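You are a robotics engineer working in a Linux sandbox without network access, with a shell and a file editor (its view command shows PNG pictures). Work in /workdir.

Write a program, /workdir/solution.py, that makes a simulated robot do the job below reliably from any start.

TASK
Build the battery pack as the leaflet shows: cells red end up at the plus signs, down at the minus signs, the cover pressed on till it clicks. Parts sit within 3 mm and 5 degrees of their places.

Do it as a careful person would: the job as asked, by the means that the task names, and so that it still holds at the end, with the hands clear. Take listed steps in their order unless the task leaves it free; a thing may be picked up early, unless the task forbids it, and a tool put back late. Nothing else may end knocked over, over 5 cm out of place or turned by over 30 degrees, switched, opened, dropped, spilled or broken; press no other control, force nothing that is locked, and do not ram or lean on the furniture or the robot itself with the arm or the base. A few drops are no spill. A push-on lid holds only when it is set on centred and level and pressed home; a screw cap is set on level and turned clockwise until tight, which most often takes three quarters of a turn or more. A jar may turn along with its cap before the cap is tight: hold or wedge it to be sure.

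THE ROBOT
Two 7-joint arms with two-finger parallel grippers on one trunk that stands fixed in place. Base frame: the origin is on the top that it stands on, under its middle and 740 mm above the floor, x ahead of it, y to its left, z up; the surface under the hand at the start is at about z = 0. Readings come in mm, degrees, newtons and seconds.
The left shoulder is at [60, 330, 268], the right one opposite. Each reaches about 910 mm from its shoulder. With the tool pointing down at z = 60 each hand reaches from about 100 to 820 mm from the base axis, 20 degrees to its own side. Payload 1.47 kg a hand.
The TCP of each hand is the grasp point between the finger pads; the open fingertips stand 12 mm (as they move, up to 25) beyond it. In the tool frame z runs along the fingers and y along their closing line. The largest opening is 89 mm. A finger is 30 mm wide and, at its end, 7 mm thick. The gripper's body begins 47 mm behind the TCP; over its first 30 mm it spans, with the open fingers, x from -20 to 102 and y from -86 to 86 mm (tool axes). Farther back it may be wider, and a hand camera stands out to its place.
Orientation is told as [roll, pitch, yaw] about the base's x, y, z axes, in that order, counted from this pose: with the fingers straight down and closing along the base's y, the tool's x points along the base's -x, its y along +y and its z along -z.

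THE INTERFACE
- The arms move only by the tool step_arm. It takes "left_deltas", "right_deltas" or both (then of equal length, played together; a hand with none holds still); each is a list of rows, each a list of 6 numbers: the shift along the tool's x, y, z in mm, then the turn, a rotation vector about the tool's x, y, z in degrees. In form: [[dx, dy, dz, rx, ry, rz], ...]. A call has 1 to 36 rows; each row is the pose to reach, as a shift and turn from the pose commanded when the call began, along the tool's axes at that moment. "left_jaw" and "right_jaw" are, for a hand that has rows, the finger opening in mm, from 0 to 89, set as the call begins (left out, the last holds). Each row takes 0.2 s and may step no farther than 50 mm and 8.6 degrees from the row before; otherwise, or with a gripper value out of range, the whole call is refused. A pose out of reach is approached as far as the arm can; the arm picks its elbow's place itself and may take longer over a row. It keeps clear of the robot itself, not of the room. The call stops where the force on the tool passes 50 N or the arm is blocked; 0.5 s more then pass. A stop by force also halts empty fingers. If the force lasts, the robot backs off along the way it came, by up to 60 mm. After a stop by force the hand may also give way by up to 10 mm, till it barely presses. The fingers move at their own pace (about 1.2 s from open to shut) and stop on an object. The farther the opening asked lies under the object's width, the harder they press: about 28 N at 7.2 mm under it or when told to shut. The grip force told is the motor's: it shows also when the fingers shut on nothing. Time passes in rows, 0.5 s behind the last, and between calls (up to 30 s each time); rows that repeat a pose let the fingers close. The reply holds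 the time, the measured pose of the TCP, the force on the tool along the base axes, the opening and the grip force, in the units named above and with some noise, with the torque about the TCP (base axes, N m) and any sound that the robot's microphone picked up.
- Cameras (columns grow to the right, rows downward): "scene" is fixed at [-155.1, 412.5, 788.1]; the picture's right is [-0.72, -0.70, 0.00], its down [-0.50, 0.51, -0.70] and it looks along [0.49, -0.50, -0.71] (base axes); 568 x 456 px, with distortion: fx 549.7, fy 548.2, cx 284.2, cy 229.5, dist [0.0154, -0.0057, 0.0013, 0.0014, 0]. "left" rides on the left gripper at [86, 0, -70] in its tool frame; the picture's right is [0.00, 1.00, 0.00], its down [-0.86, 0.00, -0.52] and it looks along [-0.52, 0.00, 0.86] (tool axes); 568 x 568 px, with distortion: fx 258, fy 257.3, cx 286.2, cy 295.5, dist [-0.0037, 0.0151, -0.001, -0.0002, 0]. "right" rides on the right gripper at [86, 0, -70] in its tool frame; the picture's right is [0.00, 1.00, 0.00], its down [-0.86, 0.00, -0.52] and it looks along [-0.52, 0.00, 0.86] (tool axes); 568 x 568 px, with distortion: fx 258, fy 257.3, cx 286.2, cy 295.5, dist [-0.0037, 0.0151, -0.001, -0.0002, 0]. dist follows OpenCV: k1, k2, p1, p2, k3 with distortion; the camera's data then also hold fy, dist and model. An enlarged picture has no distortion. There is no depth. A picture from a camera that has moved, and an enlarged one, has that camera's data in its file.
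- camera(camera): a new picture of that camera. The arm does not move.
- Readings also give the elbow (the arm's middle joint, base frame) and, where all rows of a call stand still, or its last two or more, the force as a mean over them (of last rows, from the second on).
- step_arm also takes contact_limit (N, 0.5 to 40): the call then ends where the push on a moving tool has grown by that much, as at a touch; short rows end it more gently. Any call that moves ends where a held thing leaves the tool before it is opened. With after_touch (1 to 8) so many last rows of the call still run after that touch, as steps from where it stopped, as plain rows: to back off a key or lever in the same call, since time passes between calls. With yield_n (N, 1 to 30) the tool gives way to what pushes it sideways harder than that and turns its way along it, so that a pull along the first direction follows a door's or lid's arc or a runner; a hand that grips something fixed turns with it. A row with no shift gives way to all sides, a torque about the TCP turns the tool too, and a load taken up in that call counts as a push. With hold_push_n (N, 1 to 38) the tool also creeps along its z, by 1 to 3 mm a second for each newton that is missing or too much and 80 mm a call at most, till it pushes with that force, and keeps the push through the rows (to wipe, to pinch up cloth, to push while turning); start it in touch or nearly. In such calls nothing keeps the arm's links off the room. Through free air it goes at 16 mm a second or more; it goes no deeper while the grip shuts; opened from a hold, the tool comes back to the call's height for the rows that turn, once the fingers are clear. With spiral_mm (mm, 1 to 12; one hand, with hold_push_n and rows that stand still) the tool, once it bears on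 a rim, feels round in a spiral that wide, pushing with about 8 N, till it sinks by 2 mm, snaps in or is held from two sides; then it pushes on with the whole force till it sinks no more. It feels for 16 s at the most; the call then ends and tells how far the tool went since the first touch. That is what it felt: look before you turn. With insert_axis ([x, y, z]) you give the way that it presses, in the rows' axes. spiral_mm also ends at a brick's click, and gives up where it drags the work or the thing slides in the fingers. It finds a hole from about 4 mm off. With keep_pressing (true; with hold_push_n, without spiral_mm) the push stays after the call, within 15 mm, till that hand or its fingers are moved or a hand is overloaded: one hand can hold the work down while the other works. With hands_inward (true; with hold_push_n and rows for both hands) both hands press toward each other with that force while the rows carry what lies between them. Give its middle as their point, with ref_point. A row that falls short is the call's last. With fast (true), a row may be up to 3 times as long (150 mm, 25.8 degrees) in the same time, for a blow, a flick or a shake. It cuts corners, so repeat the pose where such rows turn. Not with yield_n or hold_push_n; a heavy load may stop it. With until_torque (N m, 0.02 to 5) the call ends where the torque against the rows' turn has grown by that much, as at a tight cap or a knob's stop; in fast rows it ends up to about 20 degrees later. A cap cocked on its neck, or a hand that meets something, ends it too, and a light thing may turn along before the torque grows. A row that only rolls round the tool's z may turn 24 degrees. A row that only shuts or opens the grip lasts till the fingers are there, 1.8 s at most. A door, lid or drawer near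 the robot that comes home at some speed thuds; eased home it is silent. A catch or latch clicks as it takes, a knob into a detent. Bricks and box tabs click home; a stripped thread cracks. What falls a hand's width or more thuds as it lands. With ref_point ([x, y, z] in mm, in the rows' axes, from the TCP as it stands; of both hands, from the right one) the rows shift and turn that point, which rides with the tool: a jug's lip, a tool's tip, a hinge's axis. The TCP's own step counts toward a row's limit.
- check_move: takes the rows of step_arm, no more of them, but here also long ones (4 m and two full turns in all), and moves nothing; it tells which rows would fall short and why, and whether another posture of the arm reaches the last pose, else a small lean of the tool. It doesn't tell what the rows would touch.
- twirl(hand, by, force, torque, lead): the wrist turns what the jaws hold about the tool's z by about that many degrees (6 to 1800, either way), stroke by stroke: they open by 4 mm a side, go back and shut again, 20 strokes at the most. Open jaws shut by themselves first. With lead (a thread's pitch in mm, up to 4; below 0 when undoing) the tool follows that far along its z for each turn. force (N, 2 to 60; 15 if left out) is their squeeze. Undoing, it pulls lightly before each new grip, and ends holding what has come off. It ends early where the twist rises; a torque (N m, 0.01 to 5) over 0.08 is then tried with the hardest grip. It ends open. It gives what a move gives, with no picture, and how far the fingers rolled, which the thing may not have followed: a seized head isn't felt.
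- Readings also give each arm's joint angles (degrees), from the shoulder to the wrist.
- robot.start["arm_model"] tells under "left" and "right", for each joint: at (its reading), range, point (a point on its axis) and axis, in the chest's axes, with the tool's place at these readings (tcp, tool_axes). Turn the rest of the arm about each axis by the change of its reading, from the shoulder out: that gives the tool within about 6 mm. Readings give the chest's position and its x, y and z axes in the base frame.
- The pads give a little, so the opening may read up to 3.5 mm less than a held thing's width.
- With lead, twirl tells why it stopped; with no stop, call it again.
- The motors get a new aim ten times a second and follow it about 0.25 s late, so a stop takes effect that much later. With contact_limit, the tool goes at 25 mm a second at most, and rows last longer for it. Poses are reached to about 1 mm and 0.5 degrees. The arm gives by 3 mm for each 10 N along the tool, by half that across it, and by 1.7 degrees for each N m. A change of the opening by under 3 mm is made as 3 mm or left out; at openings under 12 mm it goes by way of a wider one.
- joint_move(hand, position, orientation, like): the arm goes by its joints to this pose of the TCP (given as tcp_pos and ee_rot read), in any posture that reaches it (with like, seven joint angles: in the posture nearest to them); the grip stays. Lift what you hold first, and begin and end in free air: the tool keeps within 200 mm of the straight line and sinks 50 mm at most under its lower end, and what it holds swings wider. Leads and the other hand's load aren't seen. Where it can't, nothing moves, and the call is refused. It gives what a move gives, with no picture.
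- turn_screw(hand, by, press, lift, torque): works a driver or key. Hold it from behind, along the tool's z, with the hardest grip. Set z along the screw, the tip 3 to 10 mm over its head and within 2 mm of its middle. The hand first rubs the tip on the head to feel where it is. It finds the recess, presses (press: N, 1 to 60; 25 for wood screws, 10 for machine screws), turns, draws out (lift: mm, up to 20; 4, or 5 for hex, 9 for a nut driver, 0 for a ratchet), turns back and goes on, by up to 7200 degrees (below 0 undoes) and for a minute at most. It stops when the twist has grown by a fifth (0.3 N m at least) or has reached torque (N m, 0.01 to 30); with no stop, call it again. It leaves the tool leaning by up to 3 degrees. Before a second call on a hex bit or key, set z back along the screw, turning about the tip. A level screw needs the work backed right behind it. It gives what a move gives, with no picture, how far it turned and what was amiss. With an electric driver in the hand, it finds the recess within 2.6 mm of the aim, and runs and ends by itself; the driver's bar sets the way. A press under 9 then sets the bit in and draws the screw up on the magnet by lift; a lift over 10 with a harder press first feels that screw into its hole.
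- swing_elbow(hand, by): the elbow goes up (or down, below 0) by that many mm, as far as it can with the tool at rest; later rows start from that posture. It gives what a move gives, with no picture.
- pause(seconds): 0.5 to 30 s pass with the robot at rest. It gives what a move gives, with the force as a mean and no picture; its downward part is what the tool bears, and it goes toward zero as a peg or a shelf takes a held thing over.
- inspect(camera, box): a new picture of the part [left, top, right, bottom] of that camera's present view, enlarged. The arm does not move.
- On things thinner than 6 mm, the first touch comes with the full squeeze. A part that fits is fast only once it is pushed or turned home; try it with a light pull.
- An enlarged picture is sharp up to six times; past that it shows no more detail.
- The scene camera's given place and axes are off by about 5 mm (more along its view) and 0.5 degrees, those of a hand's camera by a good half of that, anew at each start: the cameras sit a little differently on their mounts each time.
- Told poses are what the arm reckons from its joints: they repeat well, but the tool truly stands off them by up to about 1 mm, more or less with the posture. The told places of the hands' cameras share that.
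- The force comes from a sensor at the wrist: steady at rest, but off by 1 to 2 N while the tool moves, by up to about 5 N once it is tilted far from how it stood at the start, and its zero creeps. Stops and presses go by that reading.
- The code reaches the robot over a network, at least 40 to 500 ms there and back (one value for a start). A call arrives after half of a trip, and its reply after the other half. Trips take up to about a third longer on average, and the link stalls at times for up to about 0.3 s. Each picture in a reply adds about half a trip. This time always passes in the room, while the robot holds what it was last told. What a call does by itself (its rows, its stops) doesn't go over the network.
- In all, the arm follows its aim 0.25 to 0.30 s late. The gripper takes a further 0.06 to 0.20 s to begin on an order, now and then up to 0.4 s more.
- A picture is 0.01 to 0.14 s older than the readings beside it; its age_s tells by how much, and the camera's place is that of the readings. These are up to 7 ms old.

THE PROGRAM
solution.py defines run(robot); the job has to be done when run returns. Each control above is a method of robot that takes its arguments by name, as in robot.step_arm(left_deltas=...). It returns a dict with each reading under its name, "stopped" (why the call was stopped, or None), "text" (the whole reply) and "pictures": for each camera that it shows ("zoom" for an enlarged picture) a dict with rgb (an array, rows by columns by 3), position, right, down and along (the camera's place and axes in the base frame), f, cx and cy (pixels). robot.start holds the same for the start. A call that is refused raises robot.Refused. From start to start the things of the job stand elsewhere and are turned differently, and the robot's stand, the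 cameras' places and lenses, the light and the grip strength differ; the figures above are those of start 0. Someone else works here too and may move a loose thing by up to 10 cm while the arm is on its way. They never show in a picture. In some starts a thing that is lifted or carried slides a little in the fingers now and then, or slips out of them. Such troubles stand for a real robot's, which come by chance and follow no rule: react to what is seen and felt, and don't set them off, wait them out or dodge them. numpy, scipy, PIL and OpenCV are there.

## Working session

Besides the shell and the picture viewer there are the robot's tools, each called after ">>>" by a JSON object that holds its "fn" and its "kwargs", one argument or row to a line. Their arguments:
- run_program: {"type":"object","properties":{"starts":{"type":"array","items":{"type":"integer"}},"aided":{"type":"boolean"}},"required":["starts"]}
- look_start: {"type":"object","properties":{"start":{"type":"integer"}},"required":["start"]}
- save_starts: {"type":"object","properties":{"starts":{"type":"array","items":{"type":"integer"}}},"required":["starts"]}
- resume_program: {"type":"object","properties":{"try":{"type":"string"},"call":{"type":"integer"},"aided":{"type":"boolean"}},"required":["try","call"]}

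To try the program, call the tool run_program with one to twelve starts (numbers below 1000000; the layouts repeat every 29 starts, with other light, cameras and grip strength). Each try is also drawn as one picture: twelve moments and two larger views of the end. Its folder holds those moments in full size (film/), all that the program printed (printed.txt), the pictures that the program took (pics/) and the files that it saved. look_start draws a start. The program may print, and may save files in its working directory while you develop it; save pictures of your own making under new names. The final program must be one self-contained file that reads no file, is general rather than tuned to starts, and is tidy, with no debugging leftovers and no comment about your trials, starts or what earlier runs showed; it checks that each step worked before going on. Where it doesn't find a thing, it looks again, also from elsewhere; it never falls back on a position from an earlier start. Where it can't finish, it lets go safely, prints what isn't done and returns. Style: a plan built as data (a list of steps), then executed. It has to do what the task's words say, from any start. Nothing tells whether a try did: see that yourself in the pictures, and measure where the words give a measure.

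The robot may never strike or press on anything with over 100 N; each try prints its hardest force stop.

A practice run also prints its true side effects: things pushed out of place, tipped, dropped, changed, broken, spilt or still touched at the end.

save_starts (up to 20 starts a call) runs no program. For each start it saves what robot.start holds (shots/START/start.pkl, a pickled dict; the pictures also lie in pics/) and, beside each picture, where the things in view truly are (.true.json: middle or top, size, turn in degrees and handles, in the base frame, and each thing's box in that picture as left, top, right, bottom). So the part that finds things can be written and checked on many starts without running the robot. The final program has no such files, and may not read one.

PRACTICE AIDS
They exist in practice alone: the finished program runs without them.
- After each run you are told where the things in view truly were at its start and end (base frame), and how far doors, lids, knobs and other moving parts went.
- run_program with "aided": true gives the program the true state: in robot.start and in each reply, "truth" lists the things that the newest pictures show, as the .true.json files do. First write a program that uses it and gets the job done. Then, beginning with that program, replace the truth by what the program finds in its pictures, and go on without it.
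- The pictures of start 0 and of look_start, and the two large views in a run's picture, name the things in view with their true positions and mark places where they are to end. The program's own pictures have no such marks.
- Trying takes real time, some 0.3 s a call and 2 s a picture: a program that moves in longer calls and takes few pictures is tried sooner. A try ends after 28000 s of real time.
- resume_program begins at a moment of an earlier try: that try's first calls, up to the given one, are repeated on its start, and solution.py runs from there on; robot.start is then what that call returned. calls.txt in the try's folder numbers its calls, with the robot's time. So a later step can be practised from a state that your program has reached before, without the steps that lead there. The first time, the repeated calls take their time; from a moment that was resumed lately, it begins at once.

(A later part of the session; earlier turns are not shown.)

```bash
cd /workdir && cat src/g_arm.py src/h_grips.py
```

```text
# ---------------------------------------------------------------- the arms

LENS = np.array([86.0, 0.0, -70.0])
ROW_MM, ROW_DEGREES, ROWS_A_CALL = 45.0, 8.0, 35
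FREE_HEIGHT = 108.0

# How far a forearm may stray beyond its room to the side; a wall stands close by on the right.
LEEWAY = {"left": 400.0, "right": 8.0}

# A hold on a part: the tool's pose in the part's frame, the width between the fingers,
# and how far they reach past it.
Grip = namedtuple("Grip", "part tool width overlap")


class Lost(Trouble):
    """A part is not where it should be; it was last near this place."""

    def __init__(self, why, place):
        super().__init__(why)
        self.place = place


class Rig:
    """The robot and its newest readings."""

    def __init__(self, robot):
        self.robot, self.readings = robot, dict(robot.start)
        self.left, self.right = Arm(self, "left", 1), Arm(self, "right", -1)
        self.arms = self.left, self.right
        self.sounds, self.free_height = [], FREE_HEIGHT

    def call(self, control, **arguments):
        try:
            reply = getattr(self.robot, control)(**arguments)
        except self.robot.Refused as refusal:
            raise Trouble(f"{control} was refused: {refusal}") from refusal
        self.readings.update(reply)
        if reply.get("heard"):
            self.sounds.append(str(reply["heard"]))
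        if reply.get("heard") or 'as was asked' not in (reply.get("stopped") or 'as was asked'): DBG('  !', reply.get("heard"), str(reply.get("stopped"))[:160])
        return reply

    def other(self, arm):
        return self.right if arm is self.left else self.left


class Linkage:
    """The geometry of one arm."""

    def __init__(self, readings, name, side):
        self.name, self.side = name, side
        self.model = {key: np.array(value, float) for key, value in readings["arm_model"][name].items()}
        self.chest = pose(readings["chest position"], np.array(readings["chest axes"]).T)
        self.flange = pose(self.model["tcp"], self.model["tool_axes"].T)
        self.shoulder = carry(self.chest, self.model["point"][0])
        self.work_yaw, self.side_room = 90.0 * side, side * self.shoulder[1] + 95

    def chain(self, joints):
        """The tool's pose, and a point and the direction of each joint's axis."""
        link, points, axes = self.chest, [], []
        for angle, point, axis in zip(joints - self.model["at"], self.model["point"], self.model["axis"]):
            points.append(carry(link, point))
            axes.append(link[:3, :3] @ axis)
            rotation = turn(angle * axis)
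            link = link @ pose(point - rotation @ point, rotation)
        return link @ self.flange, np.array(points), np.array(axes)

    def solve(self, joints, target, free=np.ones(7), rounds=25):
        """The joint angles that reach the pose with the least motion of the free joints, or None."""
        for _ in range(rounds):
            tool, points, axes = self.chain(joints)
            error = np.r_[(target - tool)[:3, 3] / 300, cv2.Rodrigues(target[:3, :3] @ tool[:3, :3].T)[0][:, 0]]
            if np.linalg.norm(error) < 0.005:
                return joints
            slope = np.c_[np.cross(axes, tool[:3, 3] - points) / 300, axes].T * free
            change = np.degrees(slope.T @ np.linalg.solve(slope @ slope.T + 1e-5 * np.eye(6), error))
            joints = joints + change * min(1, 25 / np.abs(change).max())
        return None

    def postures(self, target, swings, flipped=False):
        """Joint angles that reach the pose, one set for each swing of the third joint that allows it."""
        for swing in swings:
            roll = self.side * self.twist(target)
            wrist = [180, -50, roll + 180] if flipped else [0, 60, roll]
            seed = np.array([-self.side * self.bearing(target) - swing, -20, swing, 130, *wrist], float)
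            joints = self.solve(seed, target, np.arange(7) != 2)
            if joints is not None:
                joints[[0, 4, 6]] = wrap(joints[[0, 4, 6]])
                if self.slack(joints) > 2:
                    yield joints

    def slack(self, joints):
        """How many degrees are left to the nearest end of a joint's range."""
        return np.minimum(joints - self.model["range"][:, 0], self.model["range"][:, 1] - joints).min()

    def follow(self, joints, poses):
        """The joint angles on the way through the poses, as far as the arm gets."""
        for target in poses:
            joints = self.solve(joints, target, rounds=6)
            if joints is None:
                return
            yield joints

    def overhang(self, joints):
        """How far the forearm stands out beyond its room; folded to its stop, the elbow may swing anywhere."""
        _, points, axes = self.chain(joints)
        folded = joints[3] > self.model["range"][3, 1] - 1.5
        return self.side * points[3, 1] + 62 * max(axes[3, 1], 0) + 250 * folded - self.side_room

    def comfort(self, joints):
        """Above 0 with the joints within their ranges and the elbow high, off the trunk and within its room."""
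        elbow = self.chain(joints)[1][3]
        return min(8 * (self.slack(joints) - 3), 85 - abs(joints[2]), elbow[2] - 330, np.hypot(*elbow[:2]) - 190,
                   -self.overhang(joints))

    def margin(self, joints, poses):
        """The least comfort on the way through the poses."""
        comforts = [self.comfort(passed) for passed in self.follow(joints, poses)]
        return min(comforts) if len(comforts) == len(poses) else -1000.0

    def awkwardness(self, tool):
        """The cost of reaching a pose; infinite where the arm cannot."""
        twist = abs(self.twist(tool))
        if twist > 165 or self.radius(backed(tool, 110)) < 140 + 20 * np.sin(np.radians(twist)):
            return np.inf
        tips = carry(tool, np.concatenate(gripper_corners(20)[:2]))
        if np.linalg.norm(tips - np.clip(tips, [*self.shoulder[:2], 57], self.shoulder), axis=1).min() < 86:
            return np.inf
        best = np.inf
        for cost, swings, flipped in ((0, (0, 30, -30, 60), False), (45, (30, -30, 60), True)):
            for joints in self.postures(tool, swings, flipped):
                if self.comfort(joints) > 0:
                    best = min(best, cost + 2 * max(24 - self.comfort(joints), 0))
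                if best <= cost:
                    return best + max(twist - 130, 0)
        return best + max(twist - 130, 0)

    def radius(self, p):
        return np.hypot(*(p[:3, 3] - self.shoulder)[:2])

    def bearing(self, p):
        return heading(p[:3, 3] - self.shoulder)

    def twist(self, p):
        """Roughly the wrist's roll away from the middle of its range."""
        return wrap(yaw_and_lean(p)[0] - self.bearing(p) - 180)

    def off_work_yaw(self, p):
        return abs(wrap(heading(p[:, 1]) - 90 - self.work_yaw))

    def route(self, start, end, row_mm=ROW_MM):
        """Poses that ease from start to end round the shoulder, turning the way that the wrist allows."""
        ends = np.array([[self.radius(p), self.bearing(p), p[2, 3], self.twist(p) + self.bearing(p) + 180,
                          *yaw_and_lean(p)[1]] for p in (start, end)])
        change = ends[1] - ends[0]
        if abs(wrap(change[3])) < 10:
            change[3] = wrap(change[3])
        length = np.linalg.norm(change[:3] * [1, np.radians(ends[:, 0].max()), 1])
        count = int(np.ceil(max(length / row_mm, np.linalg.norm(change[3:] * [1, 1.2, 1.2, 1]) / ROW_DEGREES)))
        speeds = np.r_[0.5, np.ones(count - 1), 0.5] if length > 20 else np.ones(max(count, 1))
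        stations = ends[0] + np.outer(np.cumsum(speeds) / speeds.sum(), change)
        return [tool_pose([*(self.shoulder + radius * turn(bearing * EZ)[:, 0])[:2], z], yaw, lean)
                for radius, bearing, z, yaw, *lean in stations]

    def path(self, *poses):
        return [p for start, end in zip(poses, poses[1:]) if apart(start, end).max() > 0.05
                for p in self.route(start, end)] + [poses[-1]]


class Arm(Linkage):
    """One arm with its gripper and camera.

    `aim` is the pose last commanded, and `housing` the housing's pose as this arm reckons it.
    """

    def __init__(self, rig, name, side):
        super().__init__(rig.readings, name, side)
        self.rig = rig
        self.aim, self.grip, self.housing = self.measured, None, None
        self.correction = np.eye(4)
        self.lens = View(rig.readings["pictures"][name])
        self.mounts = [inverse(self.aim) @ self.lens.told]

    def reading(self, what):
        return np.array(self.rig.readings[f"{self.name}_{what}"], float)

    @property
    def measured(self):
        rotation = Rotation.from_euler("xyz", self.reading("ee_rot"), degrees=True).as_matrix()
        return pose(self.reading("tcp_pos"), rotation @ POINT_DOWN)

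    @property
    def opening(self):
        return float(self.reading("grip_width"))

    @property
    def load(self):
        """The pose of the held part."""
        return self.measured @ inverse(self.grip.tool)

    # -- moving

    def step(self, poses, jaw=None, **options):
        """One call of step_arm through these poses; tells why it stopped, if it did."""
        options[f"{self.name}_deltas"] = [to_row(inverse(self.aim) @ p).tolist() for p in poses]
        if jaw is not None:
            options[f"{self.name}_jaw"] = float(np.clip(jaw, 0, 89))
        stopped = self.rig.call("step_arm", **options)["stopped"]
        error = to_row(inverse(poses[-1]) @ self.measured)
        self.aim = poses[-1] @ from_row(np.where(np.abs(error) > [1.2, 1.2, 1.2, 0.6, 0.6, 0.6], 1, 0.3) * error)
        self.check_grip()
        return stopped

    def check_grip(self):
        if self.grip and self.opening < max(self.grip.width - 4.5, 1.5):
            name = self.grip.part.name
            self.let_go(8)
            raise Lost(f"the {name} is not between the fingers", self.measured[:3, 3])

    def keep_elbow_in(self, poses):
        """Swings the elbow a little if these poses would take it too far out."""
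        def worst(joints):
            return max(map(self.overhang, self.follow(joints, poses)), default=0)

        now = self.reading("joint angles")
        limit = max(LEEWAY[self.name], self.overhang(now) + 1)
        if worst(now) > limit:
            joints = min(self.postures(self.aim, now[2] + np.arange(-24, 25, 8), now[5] < 0), key=worst, default=now)
            DBG('  swing', self.name, now.round(), joints.round(), worst(now), worst(joints))
            if worst(joints) > limit or not self.take_posture(self.aim, joints):
                raise Trouble(f"the {self.name} elbow has no room for that move")

    def play(self, poses, jaw=None, **options):
        """Goes through any number of poses; tells why it stopped, if it did."""
        while poses:
            count = 1
            while count < min(len(poses), ROWS_A_CALL) and apart(self.aim, poses[count])[1] < 165:
                count += 1
            self.keep_elbow_in(poses[:count])
            stopped = self.step(poses[:count], jaw, **options)
            if stopped:
                return stopped
            poses, jaw = poses[count:], None
        return None

    def move(self, *targets, jaw=None):
        """Moves through free air."""
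        for _ in range(2):
            stopped = self.play(self.path(self.aim, *targets), jaw)
            if stopped:
                raise Trouble(f"the {self.name} arm was {stopped}")
            short = apart(targets[-1], self.measured)
            if (short < (5, 3)).all():
                return
            if (short > (25, 10)).any():
                break
            targets, jaw = targets[-1:], None
        raise Trouble(f"the {self.name} arm fell short of its aim")

    def feel(self, target, limit, via=None, last_rows_mm=1.5):
        """Moves slowly, and slower at the end, until the push has grown by the limit; tells whether it touched."""
        start = self.aim if via is None else via
        back = (start - target)[:3, 3]
        near = shifted(target, back * 9 / max(np.linalg.norm(back), 9))
        poses = self.route(self.aim, start, 5) + self.route(start, near, 5) + self.route(near, target, last_rows_mm)
        return bool(self.play(poses, contact_limit=limit))

    def lowest(self, tool):
        """The height of the lowest point of the gripper and its load."""
        points = gripper_corners(self.opening)
        if self.grip:
            points.append(carry(inverse(self.grip.tool), self.grip.part.points))
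        return carry(tool, np.concatenate(points))[:, 2].min()

    def raised(self, tool, height):
        return shifted(tool, max(height - self.lowest(tool), 0) * EZ)

    def aloft(self, tool, extra=0.0):
        """The pose, raised as far as needed to clear everything on the bench."""
        return self.raised(tool, self.rig.free_height + extra)

    def travel(self, target, jaw=None, then=None):
        """Goes up, across and down to a pose, in a posture that also suits the pose to come `then`."""
        if jaw is not None and self.lowest(self.aim) < self.rig.free_height - 15:
            self.move(self.aloft(self.aim))
        way = [self.aloft(target), target]
        self.change_posture(way if then is None else [*way, then, self.aloft(then, 50)])
        if jaw is not None and abs(jaw - self.opening) > 5 and apart(self.aim, way[0])[0] < 100:
            self.set_jaw(jaw)
        self.move(self.aloft(self.aim), *way, jaw=jaw)

    def change_posture(self, ahead):
        """Takes another posture, here or above the coming poses, if the present one does not suit them.

        A wrist is only flipped high up in front of the shoulder.
        """
        now = self.reading("joint angles")
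        margin = self.margin(now, self.path(self.aim, self.aloft(self.aim), *ahead))
        best, choice = min(margin, 40) - 45 * (now[5] < 0) + 2, None
        here, high = self.aloft(self.aim, 30), tool_pose(self.shoulder + [290, -40 * self.side, 20], 180 - 45 * self.side)
        for flipped in (False, True):
            legs = [(here, here), (self.aloft(self.aim, 55), self.aloft(ahead[0], 55))]
            for start, end in legs if flipped == (now[5] < 0) else [(high, high)]:
                if best > (16 if start is here else 0):
                    break
                poses = self.path(end, *ahead)
                for joints in self.postures(end, range(-60, 76, 15), flipped):
                    merit = min(self.margin(joints, poses), 40) - 45 * flipped - abs(joints[2]) / 15
                    if merit > best:
                        best, choice = merit, (start, end, joints)
        if margin < 0 or choice: DBG('  posture', self.name, round(margin), '->', round(best), now.round(), choice and choice[2].round(), choice and choice[0] is not choice[1] and 'far')
        if choice:
            self.move(self.aloft(self.aim), choice[0])
            self.take_posture(*choice[1:])

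    def take_posture(self, target, joints):
        """Goes to a pose by the joints; tells whether there was a way."""
        angles = Rotation.from_matrix(target[:3, :3] @ POINT_DOWN).as_euler("xyz", degrees=True)
        try:
            stopped = self.rig.call("joint_move", hand=self.name, position=target[:3, 3].tolist(),
                                    orientation=angles.tolist(), like=joints.tolist())["stopped"]
        except Trouble:
            return False
        self.aim = self.measured
        self.check_grip()
        if stopped:
            raise Trouble(f"the {self.name} arm was {stopped}")
        return True

    def set_jaw(self, opening):
        self.step([self.aim], opening)

    def let_go(self, gap):
        self.grip = None
        self.set_jaw(self.opening + gap)

    # -- looking

    def tool_at(self, view):
        """The tool's pose when the picture was taken."""
        return view.told @ inverse(mean_pose(self.mounts[-12:]))

    def look_past_load(self, points):
        view = self.look_at(points)
        if self.grip:
            view.fill(view.free, carry(self.load, self.grip.part.points * 1.1), 0)
        return view

    def look_at(self, points, between_fingers=False):
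        """An enlarged picture that holds these points, with the grippers marked as hiding what is behind."""
        pixels = self.lens.project(points, self.measured @ self.mounts[-1] @ self.correction)
        limit = self.lens.size
        pixels = np.clip(pixels, 0, limit)
        size = int(np.clip(np.ptp(pixels, axis=0).max(), 96, limit.min()))
        left, top = np.clip((pixels.min(axis=0) + pixels.max(axis=0) - size) / 2, 0, limit - size).astype(int).tolist()
        reply = self.rig.call("inspect", camera=self.name, box=[left, top, left + size, top + size])
        view = View(reply["pictures"]["zoom"], self.correction)
        self.mounts.append(inverse(self.measured) @ view.told)
        for arm in self.rig.arms:
            for corners in carry(arm.measured, gripper_corners(arm.opening)[8 * between_fingers:10]):
                if carry(inverse(view.camera), corners)[:, 2].min() > 10:
                    view.fill(view.free, corners, 0)
        return view


def vantage(point, height, yaw, slant=0.0):
    """The upright tool pose whose camera sees the point from this height, `slant` off the vertical."""
    tool = tool_pose((0, 0, 0), yaw)
    eye = point + height * (EZ + np.tan(np.radians(slant)) * tool[:3, 0])
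    return shifted(tool, eye - tool[:3, :3] @ LENS)


def box_round(where, half_sizes):
    return carry(where, lattice(*[(-h, h) for h in half_sizes]))


# ---------------------------------------------------------------- choosing grips

HANDOVER_COST = 150.0
RELEASE_GAP = 6.0
DRAG = 30.0
MEETING_PLACE = np.array([320.0, 0.0, 215.0])

Pick = namedtuple("Pick", "arm thing grip opening")
Seating = namedtuple("Seating", "seat release")


def cheapest(options, price):
    """The least cost and its outcome; options are (cost so far, option) and `price` tells the rest."""
    best = np.inf, None
    for cost, option in sorted(options, key=lambda entry: entry[0]):
        if cost + 9 >= best[0]:
            break
        rest, outcome = price(option)
        if cost + rest < best[0]:
            best = cost + rest, outcome
    return best


def grips(part, leans):
    """The ways to hold a part, each with a cost for being off its middle or aslant."""
    axes = [sign * axis for axis in np.eye(3) for sign in (1, -1)]
    for approach in axes:
        end_on = part is CELL and approach[2] != 0
        for closing in ring(24) if end_on else [axis for axis in axes if axis @ approach == 0]:
            across = np.cross(closing, approach)
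            length, width, depth = part.size if end_on else np.abs([across, closing, approach]) @ part.size
            if width > 82:
                continue
            offsets = [0] if end_on else [0, -10, 10] if length < 30 else length * np.array([0, -0.2, 0.2, -0.38, 0.38])
            bites = sorted({min(part.bite + 4 * (width > 60), depth + overlap) for overlap in (-0.7, 4.5)})
            for offset, lean, bite in itertools.product(offsets, leans, bites):
                cost = 60 * abs(offset) / length + 0.3 * abs(lean) + 40 * (width > 60) + 8 * (bites[-1] - bite)
                pinch = (bite - depth / 2) * approach + offset * across
                rotation = np.stack([across, closing, approach], axis=1) @ turn(lean * EY)
                for heel in (0, lean / 4) if end_on and lean else (-lean / 3,):
                    tool = pose(pinch - rotation @ [heel, 0, finger_reach(width)], rotation)
                    yield cost, Grip(part, tool, width, bite - depth)


def resemblance(tool, failed):
    """The cost of bringing the fingers down much as on a try that failed."""
    along, across, _ = np.abs(carry(inverse(failed), tool[:3, 3]))
    alike = along < 60 and across < 6 and abs(tool[:3, 1] @ failed[:3, 1]) > 0.9
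    return alike * (0.5 + 0.25 * (along < 6)) * BLOCKED


class Planner:
    """Finds the easiest way to bring one part from the bench to its seat."""

    def __init__(self, rig, bench, part, seat):
        self.rig, self.bench, self.part, self.seat = rig, bench, part, seat
        self.pack = bench.pack_points()

    def handovers(self, grip):
        """How often a part held so must at least change hands before it can be put in from above."""
        upturn = angle_between((self.seat @ grip.tool)[:3, 2], -EZ)
        return int(upturn > 38) + int(upturn > 125)

    def seating(self, arm, grip):
        """How to turn the part at its seat, and how far above it the fingers have to let go."""
        def fits(seat, lift):
            tool = shifted(seat @ grip.tool, (lift + 0.8) * EZ)
            return all(clearance(tool, grip.width + gap, self.pack) > 1.6 for gap in (0, RELEASE_GAP))

        def price(seat):
            low, high = min(2.0, self.part.fall), self.part.fall
            if not fits(seat, high + 1.5):
                return np.inf, None
            while high - low > 0.5:
                middle = (low + high) / 2
                low, high = (low, middle) if fits(seat, middle) else (middle, high)
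            return 0.5 * high + arm.awkwardness(arm.housing @ seat @ grip.tool), Seating(seat, high)

        if self.handovers(grip):
            return np.inf, None
        seats = [self.seat @ pose(rotation=turn(spin * EZ)) for spin in self.part.spins]
        return cheapest([(arm.off_work_yaw(arm.housing @ seat @ grip.tool) / 10, seat) for seat in seats], price)

    def handover(self, giver, grip, most):
        """Where to hold the part out, and how the other hand takes it."""
        taker, giving = self.rig.other(giver), carry(grip.tool, gripper_points(grip.width + RELEASE_GAP))

        def price(new):
            a, b = grip.tool[:3, 2], new.tool[:3, 2]
            where = pose(MEETING_PLACE, frame(-EZ, -giver.side * EY) @ frame(a + b, a - b).T)
            opening = min(new.width + 16, 89)
            cost = taker.awkwardness(where @ new.tool) + giver.awkwardness(where @ grip.tool)
            room = clearance(new.tool, opening, giving) if cost < np.inf else 0
            if room < 3:
                return np.inf, None
            cost += crowding(room - 3) + taker.off_work_yaw(where @ new.tool) / 20 + self.onward(taker, new, most - 1)
            return cost - HANDOVER_COST * self.handovers(new), Pick(taker, Thing(self.part, where), new, opening)

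        return cheapest([(cost + HANDOVER_COST * (1 + self.handovers(new)), new) for cost, new in grips(self.part, [0])
                         if self.handovers(new) < most and 35 < angle_between(grip.tool[:3, 2], new.tool[:3, 2]) < 125], price)

    def onward(self, arm, grip, most=2):
        """The cost from this grip to the seat."""
        cost = self.seating(arm, grip)[0]
        for allowed in range(1, most + 1):
            if cost == np.inf:
                cost = self.handover(arm, grip, allowed)[0]
        return cost

    def hands_for(self, tool):
        """The hands that may go to a pose, each with a cost for leaving its own side and its usual turn."""
        for arm in self.rig.arms:
            trespass = max(arm.side * (self.bench.housing[1, 3] - tool[1, 3]), 0)
            if trespass < 170:
                yield trespass / 3 + arm.off_work_yaw(tool) / 10, arm

    def pick(self, things):
        """Which of the things to pick up, with which hand and how; None if the fingers have no room."""
        def price(option):
            arm, thing, grip = option
            tool = thing.where @ grip.tool
            cost = arm.awkwardness(tool) + sum(resemblance(tool, failed) for failed in self.bench.failed_picks)
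            if cost >= BLOCKED:
                return np.inf, None
            cost += min(arm.awkwardness(at_height(tool, 190)), 50)
            openings = [(0, min(grip.width + 16, 89)), (10, grip.width + 7)]
            hindrance, opening = cheapest(openings, lambda width: (self.bench.hindrance(tool, width, thing), width))
            return cost + hindrance if hindrance < BLOCKED else np.inf, Pick(arm, thing, grip, opening)

        options = []
        for thing, (cost, grip) in itertools.product(things, grips(self.part, np.arange(-30, 31, 7.5))):
            tool = thing.where @ grip.tool
            if tool[2, 2] < -0.75:
                cost += angle_between(tool[:3, 2], -EZ) + HANDOVER_COST * self.handovers(grip)
                options += [(cost + extra, (arm, thing, grip)) for extra, arm in self.hands_for(tool)]
        for _ in range(12):
            cost, pick = cheapest(options, price)
            if pick is None:
                break
            if self.onward(pick.arm, pick.grip) < np.inf:
                DBG('  pick', round(cost), pick.arm.name, pick.thing.where[:3, 3], 'tool', (pick.thing.where @ pick.grip.tool)[:3, 3], *np.round(np.hstack(yaw_and_lean(pick.thing.where @ pick.grip.tool))), 'open', pick.opening)
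                return pick
            options = [entry for entry in options if entry[1][0] is not pick.arm or entry[1][2] is not pick.grip]
        return None

    def drag(self, thing):
        """A hand, where its shut fingers bear on a thing, and the shift that draws the thing into the open."""
        points = carry(thing.where, thing.part.points)
        others = np.concatenate([group for _, group in self.bench.obstacles(thing)])
        others = cKDTree(others[others[:, 2] > points[:, 2].min() + 4][:, :2])
        top = np.r_[thing.where[:2, 3], points[np.linalg.norm(points - thing.where[:3, 3], axis=1) < 30, 2].max()]

        def price(option):
            arm, tool, _ = option
            return arm.awkwardness(tool) + self.bench.hindrance(tool, 0, thing), option

        options = []
        for way in ring(8) @ turn(-heading(thing.where[:3, np.argmax(thing.part.size)]) * EZ):
            cost = 5 * np.maximum(40 - others.query((points + DRAG * way)[:, :2])[0], 0).mean()
            cost += 100 * sum(max(way @ failed, 0) for failed in self.bench.failed_drags)
            cost += 30 * abs(way @ thing.where[:3, np.argmax(thing.part.size)])
            for spin, lean in itertools.product((0, 90, 180, 270), (0, -25, 25)):
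                tool = backed(tool_pose(top, heading(way) + spin, (0, lean, 0)), finger_reach(0))
                options += [(cost + extra + abs(lean) + spin % 180 / 3, (arm, tool, DRAG * way))
                            for extra, arm in self.hands_for(tool)]
        _, choice = cheapest(options, price)
        if choice is None:
            raise Trouble(f"no hand can reach the {self.part.name}")
        return choice
```

```bash
cd /workdir && cat src/i_job.py
```

```text
# ---------------------------------------------------------------- the job

TRIES = 12
HOVER_HEIGHT = 36.0

# Sideways shifts to try where a part catches on a rim; it is lined up anew for each round.
NUDGE_ROUNDS = [np.r_[np.zeros((1, 3)), nudges] for nudges in (ring(0), ring(4), 1.5 * ring(8)[1::2], 2.2 * ring(8))]


class Job:
    """The steps that the plan is made of."""

    def __init__(self, robot):
        self.rig, self.bench = Rig(robot), None

    # -- getting ready

    def find_housing(self):
        spotted = [spot_housing(View(picture)) for picture in self.rig.readings["pictures"].values()]
        for arm, y in itertools.product(self.rig.arms, (160, 300)):
            if best_first(spotted)[0][0] < 0.65:
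                arm.travel(tool_pose([340, y * arm.side, 320], 180))
                spotted.append(spot_housing(arm.look_at(box_round(pose([340, 0, 0]), (150, 400, 0)))))
        likeness, where = best_first(spotted)[0]
        if likeness < 0.6:
            raise Trouble("the housing is nowhere to be seen")
        self.bench = Bench(where, [arm.shoulder for arm in self.rig.arms])
        for arm in self.rig.arms:
            arm.side_room = max(arm.side_room, arm.side * where[1, 3] + 520)

    def parking(self, arm):
        return tool_pose([340, self.bench.housing[1, 3] + 360 * arm.side, 270], arm.work_yaw)

    def ready_arms(self):
        """Parks both arms with their joints far from the ends of their ranges."""
        for arm in sorted(self.rig.arms, key=lambda a: a.side * (a.aim - self.parking(a))[1, 3]):
            parked = self.parking(arm)
            way_in = arm.path(parked, tool_pose(self.bench.housing[:3, 3] + 120 * EZ, arm.work_yaw))
            joints = max(arm.postures(parked, range(-30, 46, 15)), key=lambda j: arm.margin(j, way_in))
            if not arm.take_posture(parked, joints):
                arm.travel(parked)

    def park(self, arm):
        if apart(arm.aim, self.parking(arm))[0] > 70:
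            arm.travel(self.parking(arm))

    def make_way_for(self, arm):
        self.park(self.rig.other(arm))

    def measure_housing(self, hand):
        """Looks at the empty housing from several sides, which also tells how the camera sits on the hand."""
        arm = getattr(self.rig, hand)
        self.make_way_for(arm)
        views, guesses = [], []
        for swing, height, slant in ((75, 165, 22), (0, 150, 22), (-70, 160, 26), (-20, 190, 30), (40, 140, 28), (0, 200, 16)):
            try:
                arm.travel(vantage(self.bench.housing[:3, 3], height, arm.work_yaw + swing * arm.side, slant), 89)
            except Trouble:
                continue
            view = arm.look_at(box_round(self.bench.housing, (85, 50, 0)))
            likeness, guess = spot_housing(view, self.bench.housing)
            if likeness < 0.6:
                likeness, guess = spot_housing(view)
            if likeness > 0.6:
                views.append(view)
                guesses.append(guess)
                self.bench.housing = guess
            if len(views) >= 3:
                arm.correction, arm.housing, agreement = calibrate(views, guesses)
                DBG('agreement', agreement)
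                if agreement > 0.75:
                    self.bench.housing = arm.housing
                    return
        raise Trouble(f"the {hand} camera gives no steady view of the housing")

    # -- finding the parts

    def still_needed(self, part):
        return sum(p is part for _, p, _ in LEAFLET) - sum(thing.part is part for thing in self.bench.built)

    def stations(self, arm, spot, circling):
        """Three poses for looking at a spot, from all round it or else from high above."""
        housing_x, middle, _ = self.bench.housing[:3, 3]
        x, out = np.clip(spot[0], 345, 375), min(arm.side * (spot[1] - middle), 320)
        if circling:
            centre = np.array([min(spot[0], housing_x + 90), middle + arm.side * out, 30])
            return [vantage(centre, 220, arm.bearing(pose(centre)) + yaw, 27) for yaw in (85, 180, 275)]
        return [tool_pose([x + dx, middle + arm.side * (out + dy), 240], arm.work_yaw)
                for dx, dy in ((-60, -50), (70, -30), (-20, 90))]

    def survey(self, spot, wanted, circle_it=False):
        """Looks at the bench round a spot from three places and notes the parts there."""
        def effort(option):
            arm, circling = option
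            own_side = arm.side * (spot[1] - self.bench.housing[1, 3]) > 0
            return sum(map(arm.awkwardness, self.stations(arm, spot, circling))) - 150 * own_side - 200 * circling

        arm, circling = min(itertools.product(self.rig.arms, {False, circle_it}), key=effort)
        self.make_way_for(arm)
        stations, views = self.stations(arm, spot, circling), []
        while stations:
            stations.sort(key=lambda station: apart(arm.aim, station).sum())
            arm.travel(stations.pop(0), 89)
            views.append(arm.look_at(box_round(pose([*spot[:2], 30]), (185, 160, 0))))
        DBG('survey', spot, circling)
        for part in filter(self.still_needed, (CELL, BOARD, SPACER, PLATE, COVER)):
            found = [where for where in find(part, views, part is wanted) if abs(where[1, 3] - spot[1]) < 190
                     and not self.bench.rules_out(part, where)]
            for thing in self.bench.loose_of(part):
                in_view = sum(view.shows(box_round(thing.where, part.size / 2)).all() for view in views) >= 2
                seen_again = any(part is not CELL or apart(thing.where, where)[0] < 20 for where in found)
                if seen_again or in_view and abs(thing.where[1, 3] - spot[1]) < 170:
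                    self.bench.forget(thing)
            for where in found if part is CELL else found[:1]:
                flip, self.bench.way_known[part] = way_round(part, views, where)
                self.note(Thing(part, where @ flip))
        self.rig.free_height = max(FREE_HEIGHT, self.bench.highest() + 15)

    def note(self, thing):
        """Notes a thing as loose, unless it is a cell that stands the right way up in a bore."""
        local = inverse(self.bench.housing) @ thing.where
        for _, part, seat in LEAFLET:
            if part is thing.part is CELL and apart(seat, local)[0] < 9 and seat[2, 2] * local[2, 2] > 0.98:
                if not self.bench.filled(seat):
                    self.bench.built.append(Thing(part, seat))
                return
        self.bench.loose.append(thing)

    def search(self, part, last_seen):
        """Surveys where a part was last seen, then the bench round the housing, till all its kind are found."""
        housing = self.bench.housing[:3, 3]
        side = 1 if part in (CELL, BOARD) else -1
        if last_seen is not None:
            self.survey(last_seen, part, circle_it=len(self.bench.failed_picks) % 2 == 1)
        for dx, dy in ((-25, 265), (-25, 20), (-25, -265), (-190, 100), (-190, -140), (-25, 480), (130, 330)):
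            if len(self.bench.loose_of(part)) >= self.still_needed(part):
                break
            self.survey(housing + [dx, side * dy, 0], part)
        if not self.bench.loose_of(part):
            raise Trouble(f"no loose {part.name} is to be seen")

    # -- handling

    def take(self, pick):
        """From just short of a thing, looks at it once more and closes the fingers on it."""
        arm, (part, where), grip, _ = pick
        view = arm.look_at(box_round(where, part.size / 2 + 12))
        tilt = 1 if np.abs(where[2, :3]).max() > 0.9999 else 4
        seen, share = max((fit([view], part.outline, where @ pose(slip), (2.5, 2.5, 2, tilt, tilt, 2), (5, 3, 1.5, 0.8),
                               pose(where[:3, 3])) for slip in part.slips), key=lambda fitted: fitted[1])
        DBG('  take', round(share, 2), to_row(inverse(where) @ seen))
        if share < 0.4 or apart(where, seen)[0] > 12:
            raise Lost(f"the {part.name} is no longer where it was seen", where[:3, 3])
        seen, target = levelled(seen), levelled(seen) @ grip.tool
        lined_up = backed(target, (target - arm.aim)[:3, 3] @ target[:3, 2] - 5)
        dip = max(finger_reach(grip.width) - finger_reach(arm.opening), 0) + 0.5
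        if arm.feel(arm.raised(target, dip + 0.5), 5, via=lined_up):
            DBG('  touched, short', to_row(inverse(target) @ arm.measured), arm.reading('contact_force'))
            if apart(target, arm.measured)[0] > max(grip.overlap, 1.5) + 2:
                raise Lost(f"the fingers met something on their way to the {part.name}", where[:3, 3])
            arm.move(backed(arm.measured, dip))
        arm.set_jaw(0)
        DBG('  shut', arm.opening, arm.reading('gripper_force'), arm.reading('contact_force'))
        if not max(grip.width - 4, 1.5) < arm.opening < grip.width + 3:
            arm.set_jaw(pick.opening)
            raise Lost(f"the fingers did not close squarely on the {part.name}", where[:3, 3])
        held = inverse(arm.measured) @ seen
        held[1, 3] = 0
        arm.grip = grip._replace(tool=inverse(held))

    def drag(self, arm, tool, shift):
        """Bears lightly on a thing with the fingertips and slides it along."""
        DBG('  drag', arm.name, tool[:3, 3], *np.round(np.hstack(yaw_and_lean(tool))), shift)
        self.bench.failed_drags.append(unit(shift))
        self.make_way_for(arm)
        arm.travel(arm.aloft(shifted(tool, 15 * EZ)), 4, then=tool)
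        if arm.feel(shifted(tool, -6 * EZ), 3):
            arm.step(arm.route(arm.aim, shifted(arm.aim, shift), 3), hold_push_n=3)
        arm.move(arm.aloft(arm.aim))

    def pick_up(self, planner, just_seen):
        """Picks up the handiest part of a kind; one that lies at the housing comes first."""
        things = self.bench.loose_of(planner.part)
        things = [thing for thing in things if self.bench.at_housing(thing.where[:3, 3])] or things
        pick = planner.pick(things)
        if pick is None:
            if just_seen:
                self.drag(*planner.drag(things[0]))
            raise Lost(f"the fingers had no room round the {planner.part.name}", things[0].where[:3, 3])
        arm, tool = pick.arm, pick.thing.where @ pick.grip.tool
        self.make_way_for(arm)
        self.bench.failed_picks.append(tool)
        arm.travel(backed(tool, planner.part.bite + 16), pick.opening, then=tool)
        self.bench.forget(pick.thing)
        self.take(pick)
        if arm.feel(shifted(arm.aim, 22 * EZ), 12, last_rows_mm=5):
            arm.let_go(pick.opening - arm.opening)
            raise Lost(f"the {planner.part.name} does not come free", tool[:3, 3])
        self.bench.failed_picks.pop()

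    @staticmethod
    def measure_grip(arm):
        """Sees how the part sits in the fingers now."""
        part = arm.grip.part
        view = arm.look_at(box_round(arm.load, part.size / 2 + 14), between_fingers=True)
        tool = arm.tool_at(view)
        pads = backed(tool, part.bite / 2 - finger_reach(arm.opening))
        seen, share = fit_in_hand(part, view, tool @ inverse(arm.grip.tool), pads)
        DBG('  in hand', round(share, 2), to_row(inverse(pads) @ seen @ arm.grip.tool @ inverse(tool) @ pads))
        if share > 0.4:
            arm.grip = arm.grip._replace(tool=inverse(seen) @ tool)

    def hand_over(self, planner, giver):
        """Passes the part to the other hand, which takes it from another side."""
        _, pick = planner.handover(giver, giver.grip, 2)
        if pick is None:
            raise Trouble(f"the other hand cannot take the {planner.part.name}")
        taker = pick.arm
        self.make_way_for(giver)
        giver.travel(pick.thing.where @ giver.grip.tool)
        self.measure_grip(giver)
        pick = pick._replace(thing=Thing(planner.part, giver.load))
        tool = pick.thing.where @ pick.grip.tool
        DBG('  handover', *np.round(np.hstack(yaw_and_lean(giver.aim))), '|', *np.round(np.hstack(yaw_and_lean(tool))))
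        taker.travel(backed(tool, 80), pick.opening, then=tool)
        try:
            taker.move(backed(tool, planner.part.bite + 16))
            giver.check_grip()
            self.take(pick)
        except Trouble:
            taker.move(backed(tool, 80))
            raise
        giver.let_go(12)
        giver.move(backed(giver.aim, 70))
        return taker

    def show(self, holder):
        """Turns the part's broad faces toward the other hand's camera, to see which way round it is."""
        part, viewer = holder.grip.part, self.rig.other(holder)
        for yaw in (180, 0) if holder.grip.width == part.size.min() else (90, -90):
            self.make_way_for(holder)
            holder.travel(tool_pose(MEETING_PLACE, yaw))
            viewer.travel(tool_pose(MEETING_PLACE + [0, 200 * viewer.side, 60], -viewer.work_yaw), 89)
            view = viewer.look_at(box_round(holder.load, part.size / 2 + 14))
            where, _ = fit([view], part.outline, holder.load, (3, 3, 3, 3, 3, 3))
            flip, self.bench.way_known[part] = way_round(part, [view], where)
            holder.check_grip()
            holder.grip = holder.grip._replace(tool=flip @ holder.grip.tool)
            if self.bench.way_known[part]:
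                return
        raise Trouble(f"it cannot be seen which way round the {part.name} is")

    def track_housing(self, arm):
        """Sees where the housing stands now, for its jig can slide."""
        def fitted(view, guess):
            return fit([view], self.bench.outline, guess, (3, 3, 0.7, 0.02, 0.02, 1.5), (3.5, 2, 1, 0.7))

        known = arm.housing
        seen, share = fitted(arm.look_past_load(box_round(known, (80, 45, 0))), known)
        DBG('  track', round(share, 2), to_row(inverse(known) @ seen))
        if share < 0.5:
            arm.travel(arm.aloft(vantage(known[:3, 3], 260, arm.work_yaw, -10)))
            view = arm.look_past_load(box_round(known, (180, 150, 0)))
            shifts = lattice(range(-114, 115, 3), range(-114, 115, 3), [0])
            seen, share = fitted(view, sweep(view, self.bench.outline, spun(known, range(-30, 31, 3)), shifts, 1.5))
            DBG('  swept', round(share, 2), to_row(inverse(known) @ seen))
        if share < 0.5:
            raise Trouble("the housing is not seen where it stood")
        arm.housing = self.bench.housing = seen
        if (apart(known, seen) > (2.5, 1.5)).any():
            other = self.rig.other(arm)
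            other.housing = seen @ inverse(known) @ other.housing

    def line_up(self, planner, arm):
        """Holds the part above its seat; gives the seating, or None if this grip will not do."""
        held_by_edge = abs(arm.grip.tool[np.argmin(planner.part.size), 2]) < 0.6
        if held_by_edge and not self.bench.way_known[planner.part]:
            self.show(arm)
        for looked in range(4):
            _, seating = planner.seating(arm, arm.grip)
            if seating is None:
                return None
            hover = self.hover(arm, seating)
            if not looked:
                self.make_way_for(arm)
                arm.travel(arm.aloft(shifted(hover, (arm.housing[:3, 3] - carry(hover, LENS)) * [1, 1, 0])), then=hover)
                self.track_housing(arm)
                if planner.part is COVER and not self.sits(arm, self.bench.built[-1]):
                    raise Trouble("the contact plate is no longer in its place")
            elif (apart(hover, arm.aim) < (4, 3)).all():
                return seating
            arm.move(self.hover(arm, seating))
            self.measure_grip(arm)
        raise Trouble(f"the {planner.part.name} does not sit still in the fingers")

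    @staticmethod
    def hover(arm, seating):
        return arm.raised(arm.housing @ seating.seat @ arm.grip.tool, DECK_HEIGHT + HOVER_HEIGHT)

    @staticmethod
    def lower(arm, seating, nudges):
        """Lowers the part into its guides, nudging it aside where it catches on their rim; tells how far is left."""
        part, release = arm.grip.part, seating.release
        home = arm.housing @ seating.seat @ arm.grip.tool
        slow = np.arange(part.entry + 2, part.entry - 3, -1.5)
        left = arm.measured[2, 3] - home[2, 3]
        for nudge in nudges:
            line = shifted(home, turn(heading(home[:, 0]) * EZ) @ nudge)
            for _ in range(2):
                levels = np.r_[np.arange(left, slow[0] + 1, -5), slow, np.arange(slow[-1] - 4, 0, -4)]
                levels = [left, *levels[(levels < left) & (levels > release)], release]
                arm.play([shifted(line, z * EZ) for z in levels], contact_limit=4)
                left = arm.measured[2, 3] - home[2, 3]
                DBG('  insert', np.round(nudge[:2], 1), (arm.measured - home)[:3, 3], 'rel', round(release, 1), arm.reading('contact_force'))
                if left < release + 2:
                    return left
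                if abs(left - part.entry) < 3:
                    break
            if not -12 < left - part.entry < 8:
                return left
            arm.move(shifted(line, (left + 2.5) * EZ))
            left += 2.5
        return left

    def insert(self, planner, arm):
        """Brings the part far enough into its guides, changing hands if need be; tells which hand did."""
        part = planner.part
        for nudges in NUDGE_ROUNDS:
            for _ in range(5):
                seating = self.line_up(planner, arm)
                if seating:
                    break
                arm = self.hand_over(planner, arm)
            else:
                raise Trouble(f"no grip lets the {part.name} go in")
            left = self.lower(arm, seating, nudges)
            if left < max(seating.release + 2, {CELL: part.fall, COVER: 4}.get(part, 0)):
                return arm
            arm.feel(shifted(arm.aim, max(part.entry + 4 - left, 2) * EZ), 12)
            arm.move(arm.aloft(arm.aim, 25))
            if left > part.entry + 8 and len(nudges) > 1:
                raise Lost(f"something is in the way of the {part.name}", arm.housing[:3, 3])
        raise Trouble(f"the {part.name} does not go in")

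    def press_home(self, arm):
        """Presses the held cover down until it clicks; a light pull shows if a silent one holds."""
        self.rig.sounds.clear()
        for force in (26, 38):
            arm.step([arm.aim] * 9, hold_push_n=force, insert_axis=(-arm.aim[2, :3]).tolist())
            DBG('  press', force, arm.measured[:3, 3], arm.reading('contact_force'))
            if any(word in sound for sound in self.rig.sounds for word in ("snap", "click")):
                return
        if not arm.feel(shifted(arm.aim, 6 * EZ), 3.5, last_rows_mm=0.5):
            raise Trouble("the cover does not click")

    def sits(self, arm, thing):
        """Whether the top of the part is seen at its seat."""
        home = arm.housing @ thing.where
        view = arm.look_past_load(box_round(home, thing.part.size / 2 + 10))
        outline = functools.partial(self.bench.top_outline, thing)
        seen, share = fit([view], outline, arm.housing, (0.8, 0.8, 2, 0.7, 0.7, 0.7), (2.5, 1.2, 0.7), home)
        error = to_row(inverse(home) @ seen @ thing.where)
        DBG('  sits', round(share, 2), error)
        return share > 0.55 and (np.abs(error) < (2.5, 2.5, 3.5, 3, 3, 3)).all()

    def look_over(self, arm, thing):
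        """Whether the part is seen at its seat, from behind the housing or else from before it."""
        self.make_way_for(arm)
        for swing in (45, -40):
            arm.travel(vantage((arm.housing @ thing.where)[:3, 3], 170, arm.work_yaw + swing * arm.side, 18), 70)
            if self.sits(arm, thing):
                return True
        return False

    @staticmethod
    def tamp(arm, thing):
        """Pushes lightly on both ends of a part that may have stuck on its way down."""
        part, seat = thing
        for end in (-0.3, 0.3, 0):
            spot = carry(arm.housing, seat[:3, 3] + part.size * [end, 0, 0.5])
            tool = backed(tool_pose(spot, arm.work_yaw), finger_reach(0))
            arm.travel(arm.aloft(tool), 0)
            arm.feel(tool, 5)

    def put_in(self, planner, arm):
        """Brings the held part to its seat, lets go and looks whether it is there."""
        part, seat = thing = Thing(planner.part, planner.seat)
        arm = self.insert(planner, arm)
        if part is COVER:
            self.press_home(arm)
        arm.let_go(RELEASE_GAP)
        arm.move(arm.aloft(arm.aim, 15))
        if part is CELL and self.sits(arm, thing) or self.look_over(arm, thing):
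            return
        if part in (BOARD, SPACER, PLATE):
            DBG('  tamp')
            self.tamp(arm, thing)
        raise Lost(f"the {part.name} is not seen in its place", (arm.housing @ seat)[:3, 3])

    def set_down(self, arm):
        """Puts the held part on a free spot of the bench, and tells where."""
        spot, held = self.bench.free_spot(), arm.grip.tool
        upright = tool_pose(spot, 180 - 45 * arm.side)
        tool = pose(spot, (levelled(upright @ inverse(held), 30) @ held)[:3, :3])
        arm.move(arm.aloft(arm.aim, 50))
        self.make_way_for(arm)
        arm.travel(arm.aloft(tool, 50), then=arm.raised(tool, 0))
        arm.move(arm.raised(tool, 70))
        arm.feel(arm.raised(tool, -4), 4)
        arm.let_go(16)
        arm.move(arm.aloft(arm.aim))
        return spot

    def holder(self):
        return next((arm for arm in self.rig.arms if arm.grip), None)

    def found_seated(self, thing, last_seen):
        """Whether a part that was last seen at the housing is in its seat after all."""
        arm = self.rig.left if self.bench.housing[1, 3] > 0 else self.rig.right
        return last_seen is not None and self.bench.at_housing(last_seen) and self.look_over(arm, thing)

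    def build_in(self, part, seat, last_seen=None):
        """Fetches one part and seats it, starting over from what is seen whenever that goes wrong."""
        planner, tries_in_hand = Planner(self.rig, self.bench, part, seat), 0
        self.bench.failed_picks, self.bench.failed_drags = [], []
        for _ in range(TRIES):
            if self.bench.filled(seat):
                return
            try:
                if not self.holder():
                    if self.found_seated(Thing(part, seat), last_seen):
                        break
                    must_look = last_seen is not None or not self.bench.loose_of(part)
                    if must_look:
                        self.search(part, last_seen)
                    if self.bench.filled(seat):
                        return
                    last_seen, tries_in_hand = None, 0
                    self.pick_up(planner, just_seen=must_look)
                if tries_in_hand < 2:
                    tries_in_hand += 1
                    self.put_in(planner, self.holder())
                    break
                last_seen = self.set_down(self.holder())
            except Trouble as trouble:
                print(f"Trying again: {trouble}.")
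                last_seen = trouble.place if isinstance(trouble, Lost) else last_seen
                continue
            if part is COVER:
                self.build_in(*self.bench.built.pop(), last_seen=self.bench.housing[:3, 3])
        else:
            raise Trouble(f"the {part.name} is not in its place after {TRIES} tries")
        self.bench.built.append(Thing(part, seat))

    def withdraw(self):
        """Sets down what is still held and takes the hands away."""
        for arm in sorted(self.rig.arms, key=lambda a: a.grip is None):
            try:
                if arm.grip:
                    self.set_down(arm)
                self.park(arm)
            except Trouble as trouble:
                print(f"The {arm.name} hand is not clear: {trouble}.")


# ---------------------------------------------------------------- the plan

SIGNS = dict(zip(COLUMNS, "+-+-+"))

# The leaflet's order: what goes in, and its seat in the housing's frame.
LEAFLET = [(f"cell, red end {end}, in bore {number}", CELL, pose([x, y, -12.3], turn(flip * EX)))
           for sign, end, flip in (("+", "up", 0), ("-", "down", 180))
           for number, (x, y) in enumerate(BORES, 1) if SIGNS[x] == sign]
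LEAFLET += [("circuit board in its slot", BOARD, pose([*SLOT[:2], -8.3])),
            ("spacer over the cells", SPACER, pose([0, GRID_Y, 4.5])),
            ("contact plate on the pins", PLATE, pose([0, GRID_Y, 22.7])),
            ("cover pressed on", COVER, pose([0, 0, 16.5]))]

Step = namedtuple("Step", "title action arguments")


def make_plan():
    return [Step("housing found", Job.find_housing, ()),
            Step("arms ready", Job.ready_arms, ()),
            *(Step(f"housing measured by the {hand} hand", Job.measure_housing, (hand,)) for hand in ("right", "left")),
            *(Step(title, Job.build_in, (part, seat)) for title, part, seat in LEAFLET)]


def run(robot):
    job, plan = Job(robot), make_plan()
    for number, step in enumerate(plan):
        try:
            step.action(job, *step.arguments)
        except Trouble as trouble:
            print(f"Stopped: {trouble}. Not done: {'; '.join(left.title for left in plan[number:])}.")
            break
        print(f"Done: {step.title}.")
    job.withdraw()
```

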